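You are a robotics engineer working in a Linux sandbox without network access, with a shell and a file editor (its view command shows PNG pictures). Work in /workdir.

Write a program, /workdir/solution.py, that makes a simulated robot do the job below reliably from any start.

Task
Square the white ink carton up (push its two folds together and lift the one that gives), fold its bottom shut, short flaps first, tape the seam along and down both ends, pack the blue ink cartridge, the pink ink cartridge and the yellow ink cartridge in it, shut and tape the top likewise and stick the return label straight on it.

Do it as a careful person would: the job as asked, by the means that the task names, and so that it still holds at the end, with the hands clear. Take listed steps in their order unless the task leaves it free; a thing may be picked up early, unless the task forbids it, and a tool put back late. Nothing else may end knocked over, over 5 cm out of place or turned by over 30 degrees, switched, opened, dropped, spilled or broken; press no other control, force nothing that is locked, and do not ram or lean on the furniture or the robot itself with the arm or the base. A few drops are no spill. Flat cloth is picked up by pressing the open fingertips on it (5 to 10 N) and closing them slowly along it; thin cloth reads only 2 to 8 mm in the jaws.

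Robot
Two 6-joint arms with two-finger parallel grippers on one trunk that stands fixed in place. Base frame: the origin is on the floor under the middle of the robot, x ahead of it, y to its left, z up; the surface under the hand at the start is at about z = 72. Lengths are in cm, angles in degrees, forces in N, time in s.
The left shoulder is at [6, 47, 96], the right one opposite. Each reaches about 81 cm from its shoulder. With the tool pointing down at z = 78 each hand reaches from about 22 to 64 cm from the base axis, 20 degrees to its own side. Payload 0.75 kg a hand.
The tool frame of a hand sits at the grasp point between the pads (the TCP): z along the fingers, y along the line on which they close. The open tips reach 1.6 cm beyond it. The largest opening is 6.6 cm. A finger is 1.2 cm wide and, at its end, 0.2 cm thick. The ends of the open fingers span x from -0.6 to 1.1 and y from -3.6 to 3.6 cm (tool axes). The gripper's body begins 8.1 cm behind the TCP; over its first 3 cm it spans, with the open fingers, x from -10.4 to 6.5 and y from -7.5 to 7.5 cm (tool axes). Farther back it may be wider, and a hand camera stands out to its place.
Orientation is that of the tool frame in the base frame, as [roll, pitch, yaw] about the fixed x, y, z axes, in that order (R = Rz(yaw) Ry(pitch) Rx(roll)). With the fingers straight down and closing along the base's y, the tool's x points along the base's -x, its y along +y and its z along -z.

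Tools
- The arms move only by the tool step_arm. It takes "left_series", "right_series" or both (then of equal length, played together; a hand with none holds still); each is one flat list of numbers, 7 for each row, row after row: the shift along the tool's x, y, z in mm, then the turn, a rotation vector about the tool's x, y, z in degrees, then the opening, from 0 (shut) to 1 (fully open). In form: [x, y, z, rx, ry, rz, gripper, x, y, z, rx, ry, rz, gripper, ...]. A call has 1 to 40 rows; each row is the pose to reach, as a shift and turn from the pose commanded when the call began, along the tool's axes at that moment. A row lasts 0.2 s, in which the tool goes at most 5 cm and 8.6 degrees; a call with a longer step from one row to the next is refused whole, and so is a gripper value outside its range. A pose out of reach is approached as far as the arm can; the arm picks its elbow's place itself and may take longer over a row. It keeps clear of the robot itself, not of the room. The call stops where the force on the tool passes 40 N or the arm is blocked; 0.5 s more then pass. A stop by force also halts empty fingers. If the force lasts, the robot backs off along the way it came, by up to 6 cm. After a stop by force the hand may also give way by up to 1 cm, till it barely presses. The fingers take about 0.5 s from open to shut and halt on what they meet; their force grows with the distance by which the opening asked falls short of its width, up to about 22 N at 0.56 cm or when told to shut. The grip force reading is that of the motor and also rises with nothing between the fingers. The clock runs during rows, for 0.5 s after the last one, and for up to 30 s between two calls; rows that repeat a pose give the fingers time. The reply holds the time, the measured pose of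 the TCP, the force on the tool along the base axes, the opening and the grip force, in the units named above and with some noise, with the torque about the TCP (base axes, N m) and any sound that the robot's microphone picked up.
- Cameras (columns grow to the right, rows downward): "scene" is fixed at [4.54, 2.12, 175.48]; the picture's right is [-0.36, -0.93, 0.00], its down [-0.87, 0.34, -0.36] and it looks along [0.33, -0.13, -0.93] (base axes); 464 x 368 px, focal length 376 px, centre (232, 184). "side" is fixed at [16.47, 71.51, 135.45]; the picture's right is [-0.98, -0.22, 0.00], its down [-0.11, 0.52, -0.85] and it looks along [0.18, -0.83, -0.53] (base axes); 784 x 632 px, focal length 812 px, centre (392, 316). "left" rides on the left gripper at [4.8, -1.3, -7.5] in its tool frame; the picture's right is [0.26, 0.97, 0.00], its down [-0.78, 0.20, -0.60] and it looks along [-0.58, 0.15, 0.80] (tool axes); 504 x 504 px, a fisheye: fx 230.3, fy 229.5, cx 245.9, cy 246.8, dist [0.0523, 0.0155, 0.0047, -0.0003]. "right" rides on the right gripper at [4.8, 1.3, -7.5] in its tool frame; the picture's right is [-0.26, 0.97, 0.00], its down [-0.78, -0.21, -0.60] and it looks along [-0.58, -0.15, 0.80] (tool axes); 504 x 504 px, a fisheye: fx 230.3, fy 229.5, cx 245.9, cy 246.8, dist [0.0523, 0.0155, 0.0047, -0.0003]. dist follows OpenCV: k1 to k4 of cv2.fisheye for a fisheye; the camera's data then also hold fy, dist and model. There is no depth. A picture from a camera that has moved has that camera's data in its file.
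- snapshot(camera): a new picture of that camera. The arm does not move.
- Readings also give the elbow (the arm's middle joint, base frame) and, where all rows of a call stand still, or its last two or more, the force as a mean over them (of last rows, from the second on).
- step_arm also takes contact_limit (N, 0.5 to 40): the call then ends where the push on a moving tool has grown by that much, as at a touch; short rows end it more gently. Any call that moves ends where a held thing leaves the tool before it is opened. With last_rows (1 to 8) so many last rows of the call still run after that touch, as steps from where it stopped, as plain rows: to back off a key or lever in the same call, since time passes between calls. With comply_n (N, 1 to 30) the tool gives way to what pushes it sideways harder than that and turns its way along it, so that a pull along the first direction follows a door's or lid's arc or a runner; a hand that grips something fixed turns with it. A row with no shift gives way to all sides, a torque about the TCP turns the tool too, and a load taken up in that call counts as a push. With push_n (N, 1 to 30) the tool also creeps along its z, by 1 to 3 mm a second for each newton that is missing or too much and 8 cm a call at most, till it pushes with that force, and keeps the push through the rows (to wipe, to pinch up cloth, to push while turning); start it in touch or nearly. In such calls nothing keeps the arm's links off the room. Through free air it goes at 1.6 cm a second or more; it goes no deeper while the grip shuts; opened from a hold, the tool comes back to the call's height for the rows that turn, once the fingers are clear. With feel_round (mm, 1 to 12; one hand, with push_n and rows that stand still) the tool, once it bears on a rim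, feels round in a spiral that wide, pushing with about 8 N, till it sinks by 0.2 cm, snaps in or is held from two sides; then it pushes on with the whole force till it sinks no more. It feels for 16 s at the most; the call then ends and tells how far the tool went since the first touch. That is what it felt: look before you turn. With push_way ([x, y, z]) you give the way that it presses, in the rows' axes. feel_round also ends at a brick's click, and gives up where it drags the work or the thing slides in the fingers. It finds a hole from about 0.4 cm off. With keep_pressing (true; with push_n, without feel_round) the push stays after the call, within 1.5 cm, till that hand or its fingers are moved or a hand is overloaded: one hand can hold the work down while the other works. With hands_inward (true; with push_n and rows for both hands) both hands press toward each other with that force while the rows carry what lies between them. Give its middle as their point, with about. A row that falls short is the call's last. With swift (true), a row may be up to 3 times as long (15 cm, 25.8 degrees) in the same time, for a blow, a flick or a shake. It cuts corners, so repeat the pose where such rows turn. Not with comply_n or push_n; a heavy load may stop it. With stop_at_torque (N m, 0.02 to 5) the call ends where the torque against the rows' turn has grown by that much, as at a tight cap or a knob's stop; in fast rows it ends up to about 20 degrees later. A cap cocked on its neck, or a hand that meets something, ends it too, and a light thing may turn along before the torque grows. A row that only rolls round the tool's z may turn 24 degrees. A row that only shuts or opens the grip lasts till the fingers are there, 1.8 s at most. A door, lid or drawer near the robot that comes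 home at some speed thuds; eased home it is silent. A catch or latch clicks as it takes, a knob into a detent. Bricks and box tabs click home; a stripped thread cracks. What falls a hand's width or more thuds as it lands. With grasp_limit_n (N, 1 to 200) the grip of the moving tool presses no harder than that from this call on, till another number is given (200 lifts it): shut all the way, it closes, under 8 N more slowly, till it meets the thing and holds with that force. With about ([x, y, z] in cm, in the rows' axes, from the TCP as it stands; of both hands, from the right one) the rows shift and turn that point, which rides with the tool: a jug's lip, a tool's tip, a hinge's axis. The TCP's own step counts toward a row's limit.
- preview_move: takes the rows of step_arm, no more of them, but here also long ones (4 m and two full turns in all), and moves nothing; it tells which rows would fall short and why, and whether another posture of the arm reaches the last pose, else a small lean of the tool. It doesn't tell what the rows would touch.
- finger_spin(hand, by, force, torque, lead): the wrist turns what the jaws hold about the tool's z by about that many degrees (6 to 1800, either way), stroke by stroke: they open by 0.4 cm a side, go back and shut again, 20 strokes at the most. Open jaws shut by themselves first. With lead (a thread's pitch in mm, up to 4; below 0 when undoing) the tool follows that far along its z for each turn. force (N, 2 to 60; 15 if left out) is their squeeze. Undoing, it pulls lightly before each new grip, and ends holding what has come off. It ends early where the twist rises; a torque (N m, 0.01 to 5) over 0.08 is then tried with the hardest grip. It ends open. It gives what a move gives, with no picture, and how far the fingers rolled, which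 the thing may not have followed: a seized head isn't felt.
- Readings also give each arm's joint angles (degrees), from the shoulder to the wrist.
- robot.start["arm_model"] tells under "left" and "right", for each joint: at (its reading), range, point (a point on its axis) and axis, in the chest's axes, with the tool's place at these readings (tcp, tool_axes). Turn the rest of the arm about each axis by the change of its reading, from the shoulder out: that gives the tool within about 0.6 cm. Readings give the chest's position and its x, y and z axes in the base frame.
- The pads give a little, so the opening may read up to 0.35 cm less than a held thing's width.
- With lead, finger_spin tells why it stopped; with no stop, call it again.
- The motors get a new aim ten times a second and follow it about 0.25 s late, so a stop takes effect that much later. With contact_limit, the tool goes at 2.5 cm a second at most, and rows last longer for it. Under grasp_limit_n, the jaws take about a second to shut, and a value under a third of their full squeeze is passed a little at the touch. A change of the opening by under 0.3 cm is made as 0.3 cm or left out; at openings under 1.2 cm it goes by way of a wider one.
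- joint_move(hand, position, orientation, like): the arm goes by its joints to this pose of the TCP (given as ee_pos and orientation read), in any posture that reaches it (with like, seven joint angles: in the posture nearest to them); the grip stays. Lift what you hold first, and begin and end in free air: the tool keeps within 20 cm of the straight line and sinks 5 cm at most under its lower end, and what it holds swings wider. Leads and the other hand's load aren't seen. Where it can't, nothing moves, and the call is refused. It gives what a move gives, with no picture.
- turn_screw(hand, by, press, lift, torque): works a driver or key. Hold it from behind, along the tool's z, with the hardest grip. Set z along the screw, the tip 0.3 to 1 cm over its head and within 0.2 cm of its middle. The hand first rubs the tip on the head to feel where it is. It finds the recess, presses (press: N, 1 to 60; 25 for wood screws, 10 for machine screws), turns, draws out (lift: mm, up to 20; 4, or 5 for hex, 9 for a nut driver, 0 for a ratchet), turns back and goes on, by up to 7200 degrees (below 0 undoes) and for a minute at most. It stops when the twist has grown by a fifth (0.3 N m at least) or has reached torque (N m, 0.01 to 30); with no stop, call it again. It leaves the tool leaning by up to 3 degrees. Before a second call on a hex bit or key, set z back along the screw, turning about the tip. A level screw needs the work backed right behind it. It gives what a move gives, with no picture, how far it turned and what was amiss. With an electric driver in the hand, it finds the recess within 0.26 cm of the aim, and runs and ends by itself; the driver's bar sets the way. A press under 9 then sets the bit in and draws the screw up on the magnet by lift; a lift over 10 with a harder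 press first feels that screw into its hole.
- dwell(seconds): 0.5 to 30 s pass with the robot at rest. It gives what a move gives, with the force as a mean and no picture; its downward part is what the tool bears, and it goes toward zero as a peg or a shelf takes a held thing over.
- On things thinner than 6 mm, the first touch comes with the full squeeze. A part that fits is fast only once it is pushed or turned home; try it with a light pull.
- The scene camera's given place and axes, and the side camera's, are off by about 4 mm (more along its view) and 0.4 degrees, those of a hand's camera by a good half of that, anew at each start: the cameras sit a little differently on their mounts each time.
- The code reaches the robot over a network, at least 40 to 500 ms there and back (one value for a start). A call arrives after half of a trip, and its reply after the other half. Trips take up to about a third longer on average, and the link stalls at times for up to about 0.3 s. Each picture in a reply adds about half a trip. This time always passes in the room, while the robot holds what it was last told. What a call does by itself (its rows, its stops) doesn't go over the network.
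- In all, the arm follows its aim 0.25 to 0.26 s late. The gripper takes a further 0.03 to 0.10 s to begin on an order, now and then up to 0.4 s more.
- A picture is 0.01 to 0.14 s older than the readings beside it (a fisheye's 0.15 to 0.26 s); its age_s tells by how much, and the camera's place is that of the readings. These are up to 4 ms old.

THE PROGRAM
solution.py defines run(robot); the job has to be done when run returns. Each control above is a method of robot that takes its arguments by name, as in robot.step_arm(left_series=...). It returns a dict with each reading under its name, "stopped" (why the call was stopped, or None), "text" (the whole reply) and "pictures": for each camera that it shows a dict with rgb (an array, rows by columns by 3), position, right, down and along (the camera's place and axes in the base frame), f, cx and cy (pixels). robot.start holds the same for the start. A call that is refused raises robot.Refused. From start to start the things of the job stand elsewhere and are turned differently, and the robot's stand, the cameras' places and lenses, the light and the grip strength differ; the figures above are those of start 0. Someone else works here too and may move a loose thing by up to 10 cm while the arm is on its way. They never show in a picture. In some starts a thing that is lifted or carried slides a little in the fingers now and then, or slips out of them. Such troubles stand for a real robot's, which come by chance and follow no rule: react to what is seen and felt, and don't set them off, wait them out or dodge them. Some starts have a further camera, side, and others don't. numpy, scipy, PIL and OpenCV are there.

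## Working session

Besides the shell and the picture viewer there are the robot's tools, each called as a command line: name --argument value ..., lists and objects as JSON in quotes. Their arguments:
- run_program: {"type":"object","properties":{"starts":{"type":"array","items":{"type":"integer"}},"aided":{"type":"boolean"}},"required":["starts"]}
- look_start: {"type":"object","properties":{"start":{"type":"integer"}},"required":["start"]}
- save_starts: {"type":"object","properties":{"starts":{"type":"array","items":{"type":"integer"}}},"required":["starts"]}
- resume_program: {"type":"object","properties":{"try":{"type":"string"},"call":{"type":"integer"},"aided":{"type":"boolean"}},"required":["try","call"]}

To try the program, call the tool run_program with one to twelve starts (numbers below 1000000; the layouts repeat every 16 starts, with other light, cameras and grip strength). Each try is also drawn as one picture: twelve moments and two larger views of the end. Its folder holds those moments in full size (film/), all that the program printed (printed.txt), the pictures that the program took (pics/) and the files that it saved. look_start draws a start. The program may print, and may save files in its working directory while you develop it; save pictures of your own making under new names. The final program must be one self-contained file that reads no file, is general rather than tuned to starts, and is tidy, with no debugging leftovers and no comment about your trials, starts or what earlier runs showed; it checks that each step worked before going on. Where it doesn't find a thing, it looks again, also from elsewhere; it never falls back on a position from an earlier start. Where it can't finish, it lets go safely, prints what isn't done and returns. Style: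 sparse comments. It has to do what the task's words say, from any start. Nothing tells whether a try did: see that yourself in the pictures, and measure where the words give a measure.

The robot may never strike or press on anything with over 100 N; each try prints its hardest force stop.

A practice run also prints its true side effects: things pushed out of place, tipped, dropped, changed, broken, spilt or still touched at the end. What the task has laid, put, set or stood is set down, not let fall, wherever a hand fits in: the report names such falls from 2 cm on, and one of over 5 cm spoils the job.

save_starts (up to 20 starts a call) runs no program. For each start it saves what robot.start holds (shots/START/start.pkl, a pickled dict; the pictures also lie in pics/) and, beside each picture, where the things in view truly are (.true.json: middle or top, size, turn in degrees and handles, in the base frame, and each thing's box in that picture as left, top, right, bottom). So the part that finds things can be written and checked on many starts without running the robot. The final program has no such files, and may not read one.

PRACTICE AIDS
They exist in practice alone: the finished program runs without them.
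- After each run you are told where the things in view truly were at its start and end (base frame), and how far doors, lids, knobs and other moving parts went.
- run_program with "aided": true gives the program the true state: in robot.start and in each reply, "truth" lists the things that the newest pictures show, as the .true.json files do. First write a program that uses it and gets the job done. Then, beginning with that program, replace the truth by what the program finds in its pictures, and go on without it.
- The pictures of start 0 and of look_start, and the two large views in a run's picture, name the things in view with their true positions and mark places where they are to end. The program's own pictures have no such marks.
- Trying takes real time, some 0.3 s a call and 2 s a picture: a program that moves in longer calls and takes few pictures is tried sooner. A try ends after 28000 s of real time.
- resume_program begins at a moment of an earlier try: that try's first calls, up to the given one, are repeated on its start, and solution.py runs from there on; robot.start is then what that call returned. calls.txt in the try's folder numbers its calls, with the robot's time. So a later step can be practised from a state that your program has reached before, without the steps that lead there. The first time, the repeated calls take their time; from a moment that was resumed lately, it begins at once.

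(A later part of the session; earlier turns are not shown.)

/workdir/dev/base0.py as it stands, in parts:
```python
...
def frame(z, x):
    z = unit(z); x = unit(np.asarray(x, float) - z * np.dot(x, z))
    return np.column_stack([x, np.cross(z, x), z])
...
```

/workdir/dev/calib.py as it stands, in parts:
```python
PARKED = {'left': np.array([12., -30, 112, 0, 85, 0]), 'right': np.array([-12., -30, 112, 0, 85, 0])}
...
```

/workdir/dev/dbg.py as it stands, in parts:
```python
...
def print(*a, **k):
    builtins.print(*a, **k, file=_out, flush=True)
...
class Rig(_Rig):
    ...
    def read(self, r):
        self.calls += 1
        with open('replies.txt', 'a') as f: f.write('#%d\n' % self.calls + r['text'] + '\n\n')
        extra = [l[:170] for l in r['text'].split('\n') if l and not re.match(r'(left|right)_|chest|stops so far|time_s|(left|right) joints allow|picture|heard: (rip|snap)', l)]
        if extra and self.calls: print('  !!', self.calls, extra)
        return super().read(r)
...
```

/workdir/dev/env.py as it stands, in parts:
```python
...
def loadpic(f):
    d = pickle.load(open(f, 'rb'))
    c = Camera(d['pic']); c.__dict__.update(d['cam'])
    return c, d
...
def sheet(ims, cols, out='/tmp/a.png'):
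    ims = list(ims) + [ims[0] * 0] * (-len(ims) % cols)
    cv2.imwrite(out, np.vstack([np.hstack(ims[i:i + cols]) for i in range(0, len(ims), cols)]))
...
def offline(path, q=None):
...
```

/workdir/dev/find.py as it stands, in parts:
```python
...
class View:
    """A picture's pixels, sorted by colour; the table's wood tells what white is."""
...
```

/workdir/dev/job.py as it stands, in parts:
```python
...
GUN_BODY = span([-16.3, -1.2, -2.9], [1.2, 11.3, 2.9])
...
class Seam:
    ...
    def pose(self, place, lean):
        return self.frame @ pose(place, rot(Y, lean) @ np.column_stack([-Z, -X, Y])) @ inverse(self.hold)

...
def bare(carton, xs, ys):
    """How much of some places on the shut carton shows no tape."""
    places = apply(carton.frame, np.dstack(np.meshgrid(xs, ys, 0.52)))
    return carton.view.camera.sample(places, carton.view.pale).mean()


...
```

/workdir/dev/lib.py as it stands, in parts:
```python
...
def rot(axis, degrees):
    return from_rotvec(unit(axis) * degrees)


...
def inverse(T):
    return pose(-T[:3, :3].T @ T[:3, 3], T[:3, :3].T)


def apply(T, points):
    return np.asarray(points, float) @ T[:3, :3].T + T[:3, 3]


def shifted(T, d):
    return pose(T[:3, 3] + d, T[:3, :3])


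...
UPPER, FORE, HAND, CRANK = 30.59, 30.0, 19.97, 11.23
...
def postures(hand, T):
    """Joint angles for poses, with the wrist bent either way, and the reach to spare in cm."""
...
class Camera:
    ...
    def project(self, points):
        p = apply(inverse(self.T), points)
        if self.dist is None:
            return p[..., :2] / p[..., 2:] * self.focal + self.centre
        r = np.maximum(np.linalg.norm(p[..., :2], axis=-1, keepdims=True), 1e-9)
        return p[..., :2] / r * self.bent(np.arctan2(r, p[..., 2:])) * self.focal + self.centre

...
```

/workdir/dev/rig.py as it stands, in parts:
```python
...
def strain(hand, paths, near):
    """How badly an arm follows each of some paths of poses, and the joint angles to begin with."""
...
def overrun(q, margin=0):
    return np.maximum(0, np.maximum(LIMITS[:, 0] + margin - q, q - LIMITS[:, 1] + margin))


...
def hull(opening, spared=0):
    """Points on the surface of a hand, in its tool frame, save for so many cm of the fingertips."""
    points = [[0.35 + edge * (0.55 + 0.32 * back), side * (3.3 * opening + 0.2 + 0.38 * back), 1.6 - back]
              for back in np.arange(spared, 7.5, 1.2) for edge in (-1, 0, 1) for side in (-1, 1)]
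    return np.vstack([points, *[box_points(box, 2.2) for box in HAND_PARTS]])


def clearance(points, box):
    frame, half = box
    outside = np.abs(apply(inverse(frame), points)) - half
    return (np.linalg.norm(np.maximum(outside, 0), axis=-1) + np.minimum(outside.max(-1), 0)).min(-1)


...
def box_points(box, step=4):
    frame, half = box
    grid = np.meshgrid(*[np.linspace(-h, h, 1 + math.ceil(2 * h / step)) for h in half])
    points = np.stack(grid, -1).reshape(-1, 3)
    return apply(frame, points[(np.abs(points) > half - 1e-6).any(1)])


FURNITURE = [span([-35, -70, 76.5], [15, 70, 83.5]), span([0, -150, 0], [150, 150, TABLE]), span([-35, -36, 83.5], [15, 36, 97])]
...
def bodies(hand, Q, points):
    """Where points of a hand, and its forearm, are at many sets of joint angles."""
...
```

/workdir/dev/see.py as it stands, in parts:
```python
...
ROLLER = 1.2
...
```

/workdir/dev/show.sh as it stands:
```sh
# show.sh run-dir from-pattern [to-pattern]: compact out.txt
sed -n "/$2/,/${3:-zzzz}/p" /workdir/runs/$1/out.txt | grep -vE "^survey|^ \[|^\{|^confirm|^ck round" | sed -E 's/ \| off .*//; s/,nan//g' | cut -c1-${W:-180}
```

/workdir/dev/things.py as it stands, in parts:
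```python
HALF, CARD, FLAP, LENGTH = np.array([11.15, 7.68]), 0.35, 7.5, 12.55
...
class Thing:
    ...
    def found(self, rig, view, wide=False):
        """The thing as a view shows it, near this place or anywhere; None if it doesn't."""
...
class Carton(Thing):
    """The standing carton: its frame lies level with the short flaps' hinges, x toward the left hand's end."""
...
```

```bash
cd /workdir; cat dev/e53.py; cat dev/find.py; cat dev/calib.py | head -130; cat dev/env.py
```

```text
def run(robot):
    rig = Rig(robot).load('079_start0/ck_300.pkl')
    rig.held = None
    for arm in rig.arms.values():
        arm.load, arm.cargo, arm.point = 0, NOTHING, TIP
        arm.restart()
    peek(rig)


def brush(pixels):
    return cv2.getStructuringElement(cv2.MORPH_ELLIPSE, (2 * pixels + 1,) * 2)


def grown(mask, pixels):
    return cv2.dilate(np.uint8(mask), brush(pixels)) > 0


def closed(image, pixels):
    return cv2.morphologyEx(np.float32(image), cv2.MORPH_CLOSE, brush(pixels))


def pixel_grid(camera):
    return np.dstack(np.indices(camera.rgb.shape[:2])[::-1])


def render(camera, solids, origin, size):
    """The joint silhouette of convex solids in a window of a picture."""
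    fine = 4 if max(size) < 200 else 2
    mask = np.zeros(size[::-1] * fine, np.uint8)
    for solid in solids:
        pixels = (camera.project(solid) - origin + 0.5) * fine - 0.5
        cv2.fillConvexPoly(mask, cv2.convexHull(np.int32(pixels.clip(-9999, 9999) * 16)), 255, shift=4)
    return blur(cv2.resize(mask, size, interpolation=cv2.INTER_AREA).astype(np.float32) / 255, 0.6)


def search(camera, seen, known, solids, x, reach):
    """Slides a guess (x, y and further numbers) to where its silhouette best covers what is seen."""
    middle = np.vstack(solids(x)).mean(0)
    pixel = camera.project(middle)
    half = int(np.abs(camera.project(np.vstack(solids(x))) - pixel).max()) + 7
    sigma = max(1.5, half / 20)
    shape = blur(render(camera, solids(x), pixel - half, np.full(2, 2 * half + 1)), sigma)
    slid = lambda image, kernel: cv2.filter2D(image, -1, kernel, borderType=cv2.BORDER_CONSTANT)
    near = render(camera, [disc(*middle[:2], reach, middle[2])], 0, np.array(seen.shape[::-1])) > 0.5
    _, score, _, best = cv2.minMaxLoc(2 * slid(blur(seen * known, sigma), shape) - slid(known, shape**2), np.uint8(near))
    return score, x + np.r_[(camera.on_plane(best, middle) - middle)[:2], 0 * x[2:]]


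def settle(camera, seen, known, solids, start, spread):
    """Adjusts the numbers that place some solids till these cover what is seen; gives the area explained and its share."""
    x = start
    for sigma in (3, 1.5, 0.7):
        pixels = camera.project(np.vstack(solids(x)))
        low, high = np.int32(np.clip([pixels.min(0) - 3 * sigma - 6, pixels.max(0) + 3 * sigma + 6], 0, seen.shape[::-1]))
        if min(high - low) < 8:
            return 0, 0, x
        window, stride = np.s_[low[1]:high[1], low[0]:high[0]], math.ceil(sigma)
        shape = lambda x: render(camera, solids(x), low, high - low)
        errors = lambda x: np.r_[stride * blur((shape(x) - seen[window]) * known[window], sigma)[::stride, ::stride].ravel(), (x - start) / spread]
        travel = [np.abs(camera.project(np.vstack(solids(x + step))) - pixels).max() for step in np.diag(spread)]
        steps, error = np.diag(spread * sigma / np.maximum(travel, sigma)), errors(x)
        for _ in range(8):
            slopes = np.column_stack([errors(x + step) - errors(x - step) for step in steps]) / 2
            move = np.linalg.lstsq(slopes, -error, rcond=None)[0]
            trials = [x + part * move @ steps for part in (0, 0.4, 1, 2)]
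            last, (error, x) = error @ error, min(zip(map(errors, trials), trials), key=lambda pair: pair[0] @ pair[0])
            if error @ error > 0.998 * last:
                break
    covered = shape(x)
    explained = (known[window] * covered * (2 * seen[window] - covered)).sum()
    return explained, explained / ((known[window] * covered**2).sum() + 0.05 * covered.sum() + 1), x


def from_above(camera):
    """A fisheye's picture as that of a plain camera which looks straight down."""
    plain = Camera({'position': camera.T[:3, 3], 'right': -Y, 'down': -X, 'along': -Z, 'f': 110, 'cx': 220, 'cy': 220, 'rgb': np.zeros((440, 440))})
    places = plain.on_plane(pixel_grid(plain), TABLE * Z)
    plain.name, plain.rgb = camera.name, camera.sample(places, blur(camera.rgb, 0.8))
    return plain, plain.rays(pixel_grid(plain)) @ camera.T[:3, 2] > cos(59)


WOOD = np.array([0.77, 0.58, 0.29])


class View:
    """A picture's pixels, sorted by colour; the table's wood tells what white is."""

    def __init__(self, camera):
        self.camera, self.valid = (camera, True) if camera.dist is None else from_above(camera)
        rgb, self.rays = self.camera.rgb, self.camera.rays(pixel_grid(self.camera))
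        white = np.median(camera.rgb[is_wood(camera.rgb)], 0) / WOOD
        r, g, b = cv2.split(blur(np.float32(rgb / np.where(rgb > 250, rgb.clip(1), white)), 0.5))
        hue, warmth = np.degrees(np.arctan2(3**0.5 * (g - b), 2 * r - g - b)), (r - b) / (r + b + 0.06) / 0.43
        self.bright = np.maximum(r, g).clip(b)
        strong = ramp((self.bright - np.minimum(r, g).clip(None, b)) / (self.bright + 0.1), 0.2, 0.4)
        near = lambda angle, width: strong * ramp(width - np.abs(wrap(hue - angle)), -3, 3)
        burnt = (rgb[..., 0] > 240) & (warmth < 1.1)
        self.tints = {'blue': near(205, 40), 'pink': near(335, 27), 'yellow': near(65 - 12 * (warmth - 1).clip(0), 21) * ~burnt}
        self.pale = 1 - ramp(warmth, 0.2, 0.8)

    def pixels(self, length):
        return round(length * self.camera.focal[0] / (self.camera.T[2, 3] - TABLE - 4))

    def past(self, boxes, margin=0.):
        """The pixels that look past some boxes."""
        clear = np.ones(self.pale.shape, bool)
        for frame, half in boxes:
            origin, rays = apply(inverse(frame), self.camera.T[:3, 3]), self.rays @ frame[:3, :3] + 1e-9
            a, b = (-half - margin - origin) / rays, (half + margin - origin) / rays
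            clear &= np.minimum(a, b).max(-1).clip(0) >= np.maximum(a, b).min(-1)
        return clear

    def free(self, rig, boxes):
        """The pixels in which the table, or a thing on it, is hidden neither by some boxes nor by an arm."""
        arms = [box for arm in rig.arms.values() for box in arm.boxes()]
        hidden = grown(~self.past(arms, 1.5) & (self.pale > 0.4) & (self.bright < 0.6), 2)
        return self.valid & ~self.past([rig.table]) & self.past(boxes, 0.5) & ~hidden

    def locate(self, seen, known, solids, starts, spread, reach):
        """The best fit from some starts; that from the first is kept if it does about as well."""
        evidence, starts = (self.camera, np.float32(seen), np.float32(known), solids), np.array(starts, float)
        ranked = sorted((search(*evidence, x, reach) for x in starts), key=lambda pair: -pair[0])
        fits = [settle(*evidence, x, np.array(spread, float)) for x in (starts[0], *[x for _, x in ranked[:3]])]
        return max(fits, key=lambda fit: fit[0] * (1.04 if fit is fits[0] else 1))


def see_table(view):
    bare = ~grown((view.pale > 0.05) | (view.bright < 0.5), 2)
    low, high = np.percentile(view.camera.on_plane(pixel_grid(view.camera)[bare], TABLE * Z), [0.2, 99.8], 0)
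    return span(low - 0.01 * Z, high)


PARKED = {'left': np.array([12., -30, 112, 0, 85, 0]), 'right': np.array([-12., -30, 112, 0, 85, 0])}
SURVEY = [(-7, -15, 128, 0, 55, -100), (0, -5, 125, 45, 55, -90), (15, 5, 118, 55, 50, -20), (28, 2, 118, 30, 35, 40),
          (36, 22, 71, 0, 92, 115), (42, 8, 100, 0, 55, 10), (48, 4, 118, -50, 50, 70), (22, -15, 128, -35, 60, 125)]
GRAIN_SCALE = 6
GRAIN_GRID = np.dstack(np.meshgrid(np.arange(16, 92, 1 / GRAIN_SCALE), np.arange(-76, 76, 1 / GRAIN_SCALE), TABLE, indexing='ij'))
FINGER_CORNERS = np.array([[0.9, -3.3, 1.6], [0.9, 3.3, 1.6]])


def blur(image, sigma):
    return cv2.GaussianBlur(image, (0, 0), sigma)


def is_wood(rgb):
    hue, saturation, value = cv2.split(cv2.cvtColor(rgb, cv2.COLOR_RGB2HSV))
    return (hue > 11) & (hue < 33) & (saturation > 75) & (value > 50)


def grain(camera):
    """The table's grain as seen from straight above, and where it is seen."""
    image = camera.sample(GRAIN_GRID)
    mask = cv2.morphologyEx(is_wood(image).astype(np.uint8), cv2.MORPH_CLOSE, np.ones((3, 3)))
    mask = cv2.erode(mask, np.ones((7, 7))).astype(np.float32)
    rays = camera.T[:3, 3] - GRAIN_GRID
    mask *= rays[..., 2] / (rays**2).sum(2) * camera.focal[0] > 2
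    smooth = lambda a, sigma: blur(a * mask, sigma) / (blur(mask, sigma) + 1e-3)
    shade = np.log(image[..., :2].astype(np.float32).sum(2) + 20)
    bands = smooth(shade, 1) - smooth(shade, 6)
    return bands / np.sqrt(smooth(bands**2, 12) + 1e-5) * mask, mask


def match_grain(view, chart, half, search):
    """Places in a view, the same places in the chart, and weights that are low along the grain."""
    found = []
    padded = np.pad(chart[0], search)
    for i in range(half, view[0].shape[0] - half, 20):
        for j in range(half, view[0].shape[1] - half, 20):
            patch = np.s_[i - half:i + half + 1, j - half:j + half + 1]
            if view[1][patch].mean() < 0.6 or chart[1][patch].mean() < 0.5:
                continue
            region = padded[i - half:i + half + 1 + 2 * search, j - half:j + half + 1 + 2 * search]
            scores = cv2.matchTemplate(region, view[0][patch], cv2.TM_CCORR_NORMED)
            _, top, _, (v, u) = cv2.minMaxLoc(scores)
            if top < 0.35 or min(u, v) == 0 or max(u, v) == 2 * search:
                continue
            n = scores[u - 1:u + 2, v - 1:v + 2]
            cross = (n[0, 0] + n[2, 2] - n[0, 2] - n[2, 0]) / 4
            curvature = -np.array([[n[0, 1] + n[2, 1] - 2 * top, cross], [cross, n[1, 0] + n[1, 2] - 2 * top]])
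            sharp, axes = np.linalg.eigh(curvature)
            if sharp[0] > 1e-6:
                d = np.linalg.solve(curvature, [(n[2, 1] - n[0, 1]) / 2, (n[1, 2] - n[1, 0]) / 2]).clip(-1, 1)
                d = np.append(d + [u - search, v - search], 0) / GRAIN_SCALE
                found.append((GRAIN_GRID[i, j], GRAIN_GRID[i, j] + d, (axes * (sharp / sharp[1])**0.75) @ axes.T * top))
    return [np.array(column) for column in zip(*found)]


def finger_corners(views):
    """The pixels of the open fingers' corners: they are what stays dark in all views."""
    bright = np.max([view.rgb.max(2) for view in views], 0).astype(np.float32)
    found = []
    for corner in FINGER_CORNERS:
        u, v = views[0].project(apply(views[0].T @ inverse(views[0].in_hand), corner)).round().astype(int)
        window = cv2.resize(bright[v - 25:v + 25, u - 25:u + 25], None, fx=4, fy=4)
        rows, columns = np.nonzero(window < np.percentile(window, [8, 60]).mean())
        k = np.argmax(-np.sign(corner[1]) * columns - 1.5 * rows)
        found.append((np.array([columns[k], rows[k]]) + 0.5) / 4 - 0.5 + [u - 25, v - 25])
    return np.array(found)


def fit_arms(scene, views):
    """Joint offsets, camera mounts and the scene camera's error that make all views of the grain agree."""
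    scale = np.r_[[0.4] * 6, np.tile(np.r_[[1] * 3, [3] * 3, [0.25] * 6], 2)]
    corners = {hand: finger_corners([view for view in views if view.name == hand]) for hand in HANDS}
    given = scene.T

    def place(u):
        x = u * scale
        arms = {hand: (p[:6], nudge(p[6:])) for hand, p in zip(HANDS, x[6:].reshape(2, 12))}
        scene.T = given @ nudge(x)
        for view in views:
            view.tool = chain(view.name, view.angles + arms[view.name][0])[0]
            view.T = view.tool @ arms[view.name][1] @ view.in_hand
        return arms

    def residuals(u):
        place(u)
        errors = [np.einsum('nij,nj->ni', weights, (view.on_plane(seen, Z * TABLE) - scene.on_plane(charted, Z * TABLE))[:, :2]).ravel() / spread
                  for view, seen, charted, weights in pairs]
        for hand in HANDS:
            view = next(view for view in views if view.name == hand)
            errors += [(view.project(apply(view.tool, FINGER_CORNERS)) - corners[hand]).ravel() / 3] * 12
        return np.concatenate(errors + [u / 2] * 4)

    u = np.zeros(len(scale))
    for half, search, spread in ((30, 40, 1.), (30, 18, 0.4), (22, 7, 0.25), (20, 3, 0.2)):
        chart, pairs = grain(scene), []
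        for view in views:
            found = match_grain(grain(view), chart, half, search)
            if found:
                pairs.append((view, view.project(found[0]), scene.project(found[1]), found[2]))
        u = least_squares(residuals, u, loss='cauchy', max_nfev=15).x
        arms = place(u)
    counts = {hand: sum(len(p[1]) for p in pairs if p[0].name == hand) for hand in HANDS}
    good = min(counts.values()) > 100 and np.median(np.abs(residuals(u))) * spread < 0.05
    print(counts, np.median(np.abs(residuals(u))) * spread, (u * scale)[:6], '\n', (u * scale)[6:].reshape(2, 12))
    place(u)
    return good, arms, inverse(given) @ scene.T


def calibrate(rig):
    rig.go(**PARKED, grip={'left': 1, 'right': 1}, speed=4, hold=1)
    scene, views = rig.picture('scene'), []
    for angles in SURVEY:
        rig.go(**{hand: angles * MIRROR[hand] for hand in HANDS}, speed=4, hold=1)
        views += [rig.picture(hand) for hand in HANDS]
    good, arms, rig.scene_fix = fit_arms(scene, views)
    for hand, arm in rig.arms.items():
        arm.offset, arm.mount = arms[hand]
        arm.aim = arm.aim + arm.offset
    return good
import sys, glob, pickle, json, os, time
os.chdir('/workdir')
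for _f in ('lib', 'rig', 'calib', 'see', 'find', 'things', 'explain'):
    if os.path.exists(f'dev/{_f}.py'): exec(open(f'dev/{_f}.py').read())
np.set_printoptions(precision=2, suppress=True, linewidth=200)
def loadpic(f):
    d = pickle.load(open(f, 'rb'))
    c = Camera(d['pic']); c.__dict__.update(d['cam'])
    return c, d
def thing(d, name):
    return next((t for t in d['truth'] or [] if t['name'] == name), None)
def true_hold(d):
    t = thing(d, 'blue tape gun')
    if not t: return None
    c, h = apply(inverse(d['at']['right']), [t['centre'], t['handles'][0]])
    v = np.sign(c[1] - h[1]) * Y
    d = c - h
    u = unit([d[0], 0, d[2]])
    R = np.column_stack([u, v, np.cross(u, v)])
    R = R @ rot(Z, math.degrees(math.atan2(d @ v, d @ u) - math.atan2(1.75, 9.35)))
    return pose(c - R @ [-14.15, 5.05, 0], R)
def ring(c, r, w, n=24):
    return np.array([[c[0] + r * cos(a), c[1] + r * sin(a), w] for a in np.linspace(0, 360, n, endpoint=False)])
def dots(im, cam, P, col=(0, 0, 255), s=1):
    for p in cam.project(P): cv2.circle(im, (int((p[0] + .5) * s * 8 - 4), int((p[1] + .5) * s * 8 - 4)), 8, col, -1, cv2.LINE_AA, 3)
def edges(box, n=20):
    F, h = box
    P = []
    for a in range(3):
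        for s in itertools.product((-1, 1), repeat=2):
            for t in np.linspace(-1, 1, n): P.append(np.insert(np.array(s, float), a, t) * h)
    return apply(F, P)
def sheet(ims, cols, out='/tmp/a.png'):
    ims = list(ims) + [ims[0] * 0] * (-len(ims) % cols)
    cv2.imwrite(out, np.vstack([np.hstack(ims[i:i + cols]) for i in range(0, len(ims), cols)]))
class Fake:
    def __init__(s, q):
        s.arms = {h: Arm(h) for h in HANDS}
        for h, a in s.arms.items(): a.angles = np.array(q[h]); a.aim = a.angles
        s.things = {}; s.held = None
def shot(n):
    st = pickle.load(open(f'shots/{n}/start.pkl', 'rb'))
    T = {}
    for f in glob.glob(f'shots/{n}/pics/000_*.true.json'):
        for t in json.load(open(f))['things']: T[t['name']] = t
    return Camera(st['pictures']['scene']), dict(truth=list(T.values()), q={h: np.delete(st[h + '_joint angles'], 2) * MIRROR[h] for h in HANDS})
def outlines(im, cam, solids, col=(0, 0, 255), s=1):
    for p in solids: cv2.polylines(im, [cv2.convexHull(np.int32(((cam.project(p) + .5) * s - .5) * 8))], True, col, 1, cv2.LINE_AA, 3)
exec(open('dev/job.py').read()); exec(open('dev/truth.py').read())
def offline(path, q=None):
    d = pickle.load(open('/workdir/runs/' + path, 'rb'))
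    rig = object.__new__(Rig)
    rig.arms = {h: Arm(h) for h in HANDS}; rig.left, rig.right = rig.arms.values()
    for h, a in rig.arms.items(): a.__dict__.update(d['arms'][h])
    rig.__dict__.update(d['more'])
    def unpack(p):
        if p:
            t = object.__new__(globals()[p[0]]); t.__dict__.update(p[1]); return t
    rig.things = {n: unpack(p) for n, p in d['things'].items()}
    rig.home, rig.doubted = unpack(d['home']), unpack(d['doubted'])
    return rig
class Stop(Exception): pass
def dry(rig, step, *a):
    """Runs a step's planning only."""
    def stop(*a, **k): raise Stop
    rig.swing = stop
    try: step(rig, *a)
    except Stop: pass
def perfect(rig, hold=None):
    """Lets the arms follow at once and the looks agree, for planning whole steps."""
    def follow(rows, hold=2, grip=None, ease=False, push=None, options=None):
        for h, q in rows[-1].items():
            a = rig.arms[h]
            Q = np.array([r[h] for r in rows])
            if overrun(Q).any(): print('  !! limits', h, Q.min(0), Q.max(0))
            a.aim, a.angles = q, q - a.offset
            a.reading = chain(h, a.angles)[0]
            a.grip = (grip or {}).get(h, a.grip)
        rig.rows += len(rows) + 2 * hold
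        return True
    def cross(arm, q):
        print('  cross', arm.hand); follow([{arm.hand: q}])
    rig.follow, rig.cross, rig.wait, rig.save, rig.rows = follow, cross, lambda s: None, lambda t: None, 0
    g = globals()
    g['confirm'] = g['trace'] = g['check_hold'] = g['seam_report'] = lambda *a, **k: None
    follow([dict(PARKED)])
    return rig
```

```bash
cd /workdir; cat > /tmp/t1.py <<'E'
exec(open('/workdir/dev/env.py').read())
end = HALF[0] + CARD / 2 + ROLLER
def check(way, place, droop, far=52, near=-30):
    top = shifted(Carton(way, *place).frame, 0.52 * Z)
    hold = pose([0.35, 0, 0.5], rot(Y, -droop) @ rot(X, 180)) @ pose([18.7, -3.25, 1.45])
    P = lambda x, z, lean: top @ pose([x, 0, z], rot(Y, lean) @ np.column_stack([-Z, -X, Y])) @ inverse(hold)
    path = np.array([P(*p) for p in ((-end - .5, -5.2, near), (-end, -0.8, near), (-10.6, 1.9, 5), (0, 1.2, 15), (10.4, 1.2, 28), (end + .8, -1.2, far), (end, -5.2, far), (end + 3, -5, 40))])
    Q, spare = postures('right', path)
    c, q = strain('right', path, PARKED['right'])
    side = np.abs(Q[:, 0] - q).sum(1).argmin()
    B = bodies('right', Q[side], np.vstack([hull(0.3), apply(hold, box_points(GUN_BODY, 3))]))
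    room = np.array([clearance(B, b) for b in FURNITURE])
    return c, spare.reshape(-1, len(path)).min(0)[[0, 6]], room.min(1), overrun(Q[side], 8).max(), apply(path[6], [0, 0, -HAND])
for way in ('down', 'up'):
    for place in ([42, -9, 143], [44, -9, 143], [44, -12, 143], [44, -12, 135], [42, -12, 135], [42, -14, 128], [44, -14, 128], [46, -16, 135], [46, -18, 143], [42,-16,120]):
        for droop in (45, 28):
            c, spare, room, over, w = check(way, np.array(place, float), droop)
            print(way, place, droop, 'cost %.1f' % c, 'spare', spare.round(1), 'room', room.round(1), 'over %.0f' % over, 'wrist', w.round(0))
E
python3 /tmp/t1.py 2>&1 | head -50
```

```text
down [42, -9, 143] 45 cost 0.6 spare [3.4 9.2] room [10.5  6.  -1.5] over 0 wrist [  5.   3. 108.]
down [42, -9, 143] 28 cost 0.9 spare [ 8.6 15. ] room [10.5  6.  -2.4] over 0 wrist [  6.  -2. 105.]
down [44, -9, 143] 45 cost 4.5 spare [1.5 9.2] room [11.8  6.  -0.9] over 0 wrist [  7.   3. 108.]
down [44, -9, 143] 28 cost 0.9 spare [ 6.7 14.9] room [10.7  6.  -2. ] over 0 wrist [  8.  -2. 105.]
down [44, -12, 143] 45 cost 3.1 spare [ 1.8 12.1] room [11.8  6.  -0.9] over 0 wrist [  7.  -0. 108.]
down [44, -12, 143] 28 cost 1.0 spare [ 7.  17.9] room [10.7  6.  -2. ] over 0 wrist [  8.  -5. 105.]
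down [44, -12, 135] 45 cost 0.2 spare [6.1 7.1] room [12.1  6.  -0.3] over 0 wrist [  9.   5. 108.]
down [44, -12, 135] 28 cost 0.7 spare [11.4 12.9] room [10.9  6.  -0.6] over 0 wrist [  9.  -0. 105.]
down [42, -12, 135] 45 cost 0.2 spare [8.  7.2] room [11.8  6.  -0.9] over 0 wrist [  7.   5. 108.]
down [42, -12, 135] 28 cost 0.7 spare [13.3 13. ] room [10.7  6.  -2. ] over 0 wrist [  7.  -0. 105.]
down [42, -14, 128] 45 cost 0.5 spare [11.9  5. ] room [12.2  6.  -0.3] over 0 wrist [  9.   7. 108.]
down [42, -14, 128] 28 cost 0.6 spare [17.3 10.8] room [11.   6.  -0.3] over 0 wrist [  9.   2. 105.]
down [44, -14, 128] 45 cost 0.5 spare [10.   4.9] room [12.8  6.   1.7] over 0 wrist [ 11.   7. 108.]
down [44, -14, 128] 28 cost 0.6 spare [15.4 10.6] room [11.6  6.   1.7] over 0 wrist [ 11.   2. 105.]
down [46, -16, 135] 45 cost 0.5 spare [ 4.3 10.9] room [12.6  6.   1.1] over 0 wrist [ 11.   1. 108.]
down [46, -16, 135] 28 cost 1.0 spare [ 9.5 16.6] room [11.5  6.   1. ] over 0 wrist [ 11.  -4. 105.]
down [46, -18, 143] 45 cost 9.2 spare [ 0.1 17.8] room [12.1  6.  -0.3] over 0 wrist [  9.  -6. 108.]
down [46, -18, 143] 28 cost 1.0 spare [ 5.1 23.6] room [10.9  6.  -0.9] over 0 wrist [ 10. -11. 105.]
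down [42, -16, 120] 45 cost 2.9 spare [16.2  2.5] room [13.3  6.   3.2] over 0 wrist [ 13.  10. 108.]
down [42, -16, 120] 28 cost 0.8 spare [21.8  8.2] room [11.9  6.   3. ] over 0 wrist [ 11.   4. 105.]
up [42, -9, 143] 45 cost 0.5 spare [ 5.  10.4] room [ 4.6 -1.4 -5.4] over 0 wrist [  5.   3. 100.]
up [42, -9, 143] 28 cost 1.7 spare [ 9.8 15.8] room [ 3.2 -1.4 -5.7] over 0 wrist [ 6. -2. 97.]
up [44, -9, 143] 45 cost 0.9 spare [ 3.  10.4] room [ 4.6 -1.4 -3.7] over 0 wrist [  7.   3. 100.]
up [44, -9, 143] 28 cost 1.9 spare [ 7.8 15.8] room [ 3.2 -1.4 -3.7] over 0 wrist [ 8. -2. 97.]
up [44, -12, 143] 45 cost 0.9 spare [ 3.4 13.4] room [ 4.6 -1.4 -3.7] over 0 wrist [  7.  -0. 100.]
up [44, -12, 143] 28 cost 2.1 spare [ 8.1 18.8] room [ 3.2 -1.4 -3.7] over 0 wrist [ 8. -5. 97.]
up [44, -12, 135] 45 cost 0.4 spare [7.8 8.3] room [ 4.9 -1.4 -1.6] over 0 wrist [  9.   5. 100.]
up [44, -12, 135] 28 cost 21.3 spare [12.7 13.7] room [ 3.8 -1.4 -3.1] over 0 wrist [ 9. -0. 97.]
up [42, -12, 135] 45 cost 0.4 spare [9.8 8.4] room [ 4.6 -1.4 -3.5] over 0 wrist [  7.   5. 100.]
up [42, -12, 135] 28 cost 21.1 spare [14.7 13.8] room [ 3.2 -1.4 -3.4] over 0 wrist [ 7. -0. 97.]
up [42, -14, 128] 45 cost 0.5 spare [13.8  6.1] room [ 5.1 -1.4 -1.6] over 0 wrist [  9.   7. 100.]
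up [42, -14, 128] 28 cost 21.4 spare [18.8 11.6] room [ 3.8 -1.4 -3.3] over 0 wrist [ 9.  2. 97.]
up [44, -14, 128] 45 cost 0.6 spare [11.9  6. ] room [ 6.  -1.4 -0.8] over 0 wrist [ 11.   7. 100.]
up [44, -14, 128] 28 cost 21.3 spare [16.8 11.4] room [ 4.5 -1.4 -2.8] over 0 wrist [11.  2. 97.]
up [46, -16, 135] 45 cost 0.4 spare [ 5.9 12.1] room [ 5.7 -1.4 -0.8] over 0 wrist [ 11.   1. 100.]
up [46, -16, 135] 28 cost 21.7 spare [10.7 17.5] room [ 4.4 -1.4 -2.8] over 0 wrist [11. -4. 97.]
up [46, -18, 143] 45 cost 2.0 spare [ 1.6 19.3] room [ 4.7 -1.4 -2. ] over 0 wrist [  9.  -6. 100.]
up [46, -18, 143] 28 cost 21.6 spare [ 6.2 24.6] room [ 3.7 -1.4 -2.8] over 0 wrist [ 10. -11.  97.]
up [42, -16, 120] 45 cost 1.0 spare [18.3  3.5] room [ 6.6 -1.4 -0.2] over 0 wrist [ 13.  10. 100.]
up [42, -16, 120] 28 cost 2.0 spare [23.4  8.9] room [ 5.1 -1.4 -2.7] over 0 wrist [11.  4. 97.]
```

```bash
cd /workdir; grep -h "bare" runs/079_start0/out.txt runs/078_start*/out.txt | head; bash dev/show.sh 078_start0 "#### 2" "#### 3" | grep -vE "^find|^  plan|^  \(" | head -50; cat dev/explain.py
```

```text
  bare 0.8324349
  bare 0.6653207
  bare 0.78199404
  bare 0.7666095
  bare 0.87516147
  bare 0.87742096
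  bare 0.8091792
  bare 0.88725007
#### 2 fold its bottom shut
  choose carry [ 0.  -3.  24.   0.  59.5] 1.3
  choose carry [  0.    0.    0.  180.   59.5] 0.3
106carried l 29.9,52.0,107.9 lag -0.0,0.0,0.2 F 1,0,-0 | r 34.3,-12.1,95.8 lag 0.2,0.2,0.5 F 4,5,1 |  C=[34.0, -12.1, 86.3]/-52/93 fb=-2 LW=88
  choose pinch [  0  16 180] 0.8
  choose pinch [0 8 0] 0.3
115pinched l 33.6,1.5,93.8 lag 0.0,-0.4,0.1 F 1,-2,-0 | r 47.7,-16.0,94.0 lag -0.1,-0.2,-0.1 F 1,2,0 |  C=[34.7, -11.8, 84.7]/-50/90 bt=1 LW=88
  choose fingertip [300  13 270] 0.4
120half l 35.1,-0.9,94.9 lag 0.4,-0.3,-0.7 F -8,11,-1 | r 48.1,-16.6,94.0 lag -0.5,0.4,-0.1 F 3,-2,-0 |  C=[35.2, -12.6, 84.7]/-49/90 lb=22 LW=88 rb=2
121folded l 36.7,-2.7,89.5 lag 0.0,-0.0,-0.8 F -3,4,1 | r 47.8,-16.2,94.0 lag -0.2,-0.0,-0.1 F 2,-0,-0 |  C=[34.9, -12.1, 84.7]/-50/90 bt=1 lb=92 LW=88 rb=1
  choose crease [100   8   2] 1.5
127creased l 32.3,-0.4,85.9 lag 0.1,-0.1,0.8 F -1,0,0 | r 47.7,-16.0,94.1 lag -0.1,-0.2,-0.2 F -1,1,0 |  C=[34.8, -11.9, 84.7]/-50/90 bt=1 lb=162 LW=89
  choose fingertip [120  13 120] 0.9
135half l 32.7,-1.0,88.1 lag 0.1,-0.0,0.3 F -2,2,-2 | r 46.7,-14.6,94.8 lag -0.9,0.7,-0.6 F 4,-1,2 |  C=[34.9, -11.9, 85.2]/-49/91 bt=1 lb=131 LW=90 rb=24
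136folded l 32.7,-1.0,88.1 lag 0.1,-0.0,0.3 F -2,1,-1 | r 44.7,-11.9,89.1 lag -0.2,-0.5,-0.4 F 1,2,3 |  C=[35.0, -11.9, 85.0]/-48/90 lb=131 LW=90 rb=98
  choose crease [90  8  2] 0.6
  !! 142 ['stopped in row 3 (left hand): the held thing left the tool; the commanded pose is now the measured one']
143creased l 32.7,-1.1,88.2 lag 0.0,0.1,0.2 F 4,-3,2 | r 48.7,-14.2,86.6 lag 0.2,-0.4,0.1 F 0,3,0 |  C=[35.1, -12.1, 84.7]/-49/90 bt=1 lb=120 LW=90 rb=152
148sprung l 32.6,-0.9,98.4 lag 0.1,-0.1,0.5 F -3,5,-4 | r 48.4,-14.1,99.1 lag 0.1,0.0,-0.2 F 0,-0,0 |  C=[34.9, -11.8, 84.6]/-49/90 ft=1 lb=97 LW=88 rb=91
  choose pinch [  0   0 180] 1.0
155pinched l 29.9,51.7,108.3 lag -0.0,0.3,-0.2 F 1,-0,0 | r 35.4,-12.0,94.5 lag -0.2,-0.1,-0.2 F -0,2,-1 |  C=[35.1, -11.6, 84.7]/-48/90 ft=1 lb=97 LW=88 rb=91
  choose fingertip [270  50 270] 0.8
158half l 46.4,-2.6,95.4 lag -1.6,-1.0,-0.6 F 8,1,2 | r 35.3,-12.1,94.5 lag -0.1,-0.1,-0.2 F -2,-3,2 |  C=[34.9, -11.7, 84.6]/-48/89 bb=13 bt=1 fb=3 ft=1 lb=97 LW=87 rb=91
159folded l 43.7,-5.1,91.1 lag -0.7,-0.1,-1.1 F 6,-1,4 | r 35.3,-12.1,94.5 lag -0.0,-0.0,-0.2 F -2,-1,1 |  C=[34.8, -11.8, 84.6]/-48/90 bb=77 bt=2 fb=3 ft=2 lb=97 LW=87 rb=91
162pressed l 43.7,-5.0,90.9 lag -0.7,-0.2,-0.9 F 2,-2,7 | r 35.3,-12.1,94.5 lag -0.0,-0.0,-0.2 F -2,0,0 |  C=[34.8, -11.8, 84.6]/-48/90 bb=80 bt=2 fb=2 ft=1 lb=97 LW=88 rb=91
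  choose fingertip [ 90  22 330] 0.2
167half l 43.4,-5.0,90.3 lag -0.4,-0.2,-0.4 F 1,1,5 | r 37.1,-10.7,95.1 lag 0.1,0.4,-0.4 F -4,-4,-1 |  C=[36.0, -10.6, 85.3]/-48/93 bb=89 bt=10 fb=7 lb=97 LW=88 rb=91
168folded l 43.4,-5.0,90.1 lag -0.4,-0.2,-0.1 F 2,2,6 | r 39.2,-9.0,89.8 lag -0.2,0.2,-0.1 F 1,-1,0 |  C=[39.6, -8.3, 84.7]/-45/90 bb=85 bt=2 fb=7 lb=97 LW=87 rb=91
172shut l 44.0,-4.3,100.1 lag 0.1,0.1,0.2 F -1,1,-1 | r 37.8,-10.1,99.7 lag -0.0,0.3,0.6 F -2,-1,-3 |  C=[39.8, -8.2, 84.6]/-44/90 bb=50 bt=2 fb=1 lb=97 LW=87 rb=91
  choose carry [  0.    3.  -24.  180.   -8.5] 1.0
  choose carry [ 1.   0.   0.   0.  -8.5] 0.6
181carried l 29.7,51.8,108.3 lag 0.1,0.3,-0.2 F -0,0,-0 | r 33.9,-10.5,96.1 lag -0.2,-0.3,0.2 F -0,-1,-2 |  C=[33.7, -10.8, 86.6]/-52/93 bb=50 bt=1 fb=-2 lb=97 LW=87 rb=91
  choose pinch [  0   0 180] 1.0
190pinched l 29.7,51.8,108.3 lag 0.1,0.3,-0.2 F -1,-0,1 | r 34.3,-11.0,94.4 lag -0.1,-0.0,-0.1 F 2,2,1 |  C=[34.0, -10.6, 84.6]/-52/90 bb=50 bt=1 lb=97 LW=87 rb=91
  choose fingertip [270  40 270] 0.9
193half l 44.3,-2.9,94.5 lag 0.0,-0.2,0.3 F 0,1,-2 | r 34.3,-11.0,94.4 lag -0.1,-0.0,-0.1 F 1,2,1 |  C=[34.0, -10.6, 84.6]/-52/90 bb=50 bt=1 lb=97 LW=87 rb=91
194folded l 42.4,-4.7,90.5 lag 0.0,0.0,-0.5 F 2,-1,3 | r 34.3,-11.0,94.4 lag -0.1,0.0,-0.1 F 0,2,1 |  C=[34.0, -10.6, 84.6]/-52/90 bb=85 bt=1 lb=97 LW=87 rb=91
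197pressed l 42.2,-4.4,90.0 lag 0.2,-0.2,-0.0 F 4,-4,6 | r 34.3,-11.0,94.4 lag -0.1,0.0,-0.1 F 0,2,-1 |  C=[34.0, -10.6, 84.6]/-52/90 bb=90 bt=1 lb=97 LW=89 rb=91
  choose fingertip [ 60  31 300] 0.3
202half l 43.1,-3.8,89.9 lag -0.7,-0.9,0.1 F 4,2,8 | r 36.0,-9.2,94.8 lag 0.3,-0.1,-0.1 F -5,-5,1 |  C=[34.8, -9.9, 84.7]/-52/90 bb=90 bt=9 fb=18 ft=-1 lb=97 LW=88 rb=91
203folded l 42.5,-4.2,90.0 lag -0.1,-0.4,0.0 F 1,-1,7 | r 38.1,-7.4,90.2 lag 0.0,-0.5,-0.5 F -1,2,4 |  C=[34.2, -10.3, 84.6]/-52/90 bb=90 bt=4 fb=89 ft=4 lb=97 LW=88 rb=91
207shut l 43.6,-3.6,99.8 lag 0.0,-0.1,0.5 F -4,2,-3 | r 36.9,-8.7,99.4 lag 0.0,-0.2,0.9 F -1,-1,-3 |  C=[34.3, -10.3, 84.6]/-52/90 bb=53 bt=2 fb=51 ft=2 lb=97 LW=89 rb=91
ck after 2 211 t 526 real 798
#### 3 tape its bottom

def explain(rig, make, option, least, made, boxes, skin):
    line = '  choose %s %s %.1f' % (make.__qualname__.split('.')[0], np.round(option, 1), least)
    if least > globals().get('LOUD', 2.5):
        names = {str(b[0]): n for n, b in [*[(n, t.box()) for n, t in rig.things.items()], ('platform', FURNITURE[0]), ('table', FURNITURE[1]), ('chest', FURNITURE[2])]}
        for hand, P in made.items():
            P = np.array(P)
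            cost, q = strain(hand, P, rig.arms[hand].aim)
            Q, spare = postures(hand, P)
            Q = min(Q, key=lambda Q: np.abs(Q[0] - q).sum())
            line += ' | %s strain %.1f' % (hand[0], cost)
            if cost > 1.2: line += ' q %s..%s spare %.1f' % (Q.min(0).round(), Q.max(0).round(), spare.min())
            for k, box in enumerate(boxes):
                c = clearance(skin @ P[:, :3, :3].swapaxes(-1, -2) + P[:, None, :3, 3], box)
                if c.min() < (0.6 if least > 2.5 else 1.5): line += ' %s@%d %.1f' % (names.get(str(box[0]), k), c.argmin(), c.min())
    print(line)
```

```bash
cd /workdir; grep -n -B2 -A2 "bare" runs/079_start0/out.txt | cut -c1-200 | head -20; ls runs/079_start0/*.pkl | tail -8; tail -5 runs/079_start0/out.txt | cut -c1-200
```

```text
runs/079_start0/p288_right.pkl
runs/079_start0/p290_right.pkl
runs/079_start0/p292_right.pkl
runs/079_start0/p294_right.pkl
runs/079_start0/p296_right.pkl
runs/079_start0/p298_right.pkl
runs/079_start0/p302_right.pkl
runs/079_start0/p304_right.pkl
 302 12.5,-5.5,46.0 p-4,-0 at 12.8,-0.0,-5.6 ang 48,0,2 lag 0.0,1.0,-0.1 fit 27,8,4 18.9,1.6 0.11 o2.32 F 5,-2,-3
 304 12.5,-5.6,38.0 p-4,-0 at 13.1,0.6,-5.8 ang 38,2,2 lag 0.1,1.2,-0.1 fit 24,10,4 19.0,1.4 0.10 o2.32 F 7,-2,-4 snap
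306taped l 42.6,-2.4,98.9 lag -0.1,0.3,-0.0 F -5,3,-3 | r 23.3,9.2,111.7 lag 0.1,-0.7,0.5 F 1,1,-4 |  C=[37.1, -14.5, 84.6]/-37/90 bb=90 bt=1 fb=90 ft=1 lb=97 LW=87 rb=91
  choose gun_path [-10   0] 2.4
314end l 30.1,52.0,108.2 lag -0.2,0.0,-0.1 F -0,1,-2 | r 30.5,-52.5,107.9 lag -0.6,0.4,0.1 F 2,-2,2 |  C=[37.1, -14.5, 84.6]/-37/90
```

```bash
cd /workdir; ls runs/079_start0/ | grep -E "^31|^30" | head; tail -3 runs/079_start0/calls.txt | cut -c1-150; cat > /tmp/t2.py <<'E'
exec(open('/workdir/dev/env.py').read())
rig = offline('079_start0/ck_300.pkl')
cam, d = loadpic('runs/079_start0/314end_scene.pkl')
for h, a in rig.arms.items(): a.angles = d['q'][h] - a.offset
rig.held = None
v = View(cam)
c = rig.things['carton'].found(rig, v)
print(c.numbers, c.quality)
for ys in ([-0.8, 0.8], [-1.5, 1.5], [0], [-4, 4]):
    print(ys, bare(c, np.linspace(-10, 10, 21), ys))
p = cam.project(c.frame[:3, 3]).astype(int)
crop = lambda im: cv2.resize(im[p[1]-80:p[1]+80, p[0]-80:p[0]+80], None, fx=3, fy=3, interpolation=cv2.INTER_CUBIC)
sheet([crop(cam.rgb[..., ::-1]), crop(cv2.cvtColor(np.uint8(v.pale * 255), cv2.COLOR_GRAY2BGR))], 2)
E
python3 /tmp/t2.py | head
```

```text
306taped_scene.pkl
306taped_scene.png
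306taped_side.pkl
306taped_side.png
314end_scene.pkl
314end_scene.png
314end_side.pkl
314end_side.png
314 745.4 s step_arm
315 745.6 s snapshot
316 746.0 s snapshot
[ 42.13  -8.62 143.05  87.45  90.    90.    90.    90.  ] 0.92960685
[-0.8, 0.8] 0.0
[-1.5, 1.5] 0.0
[0] 0.0
[-4, 4] 1.0
```

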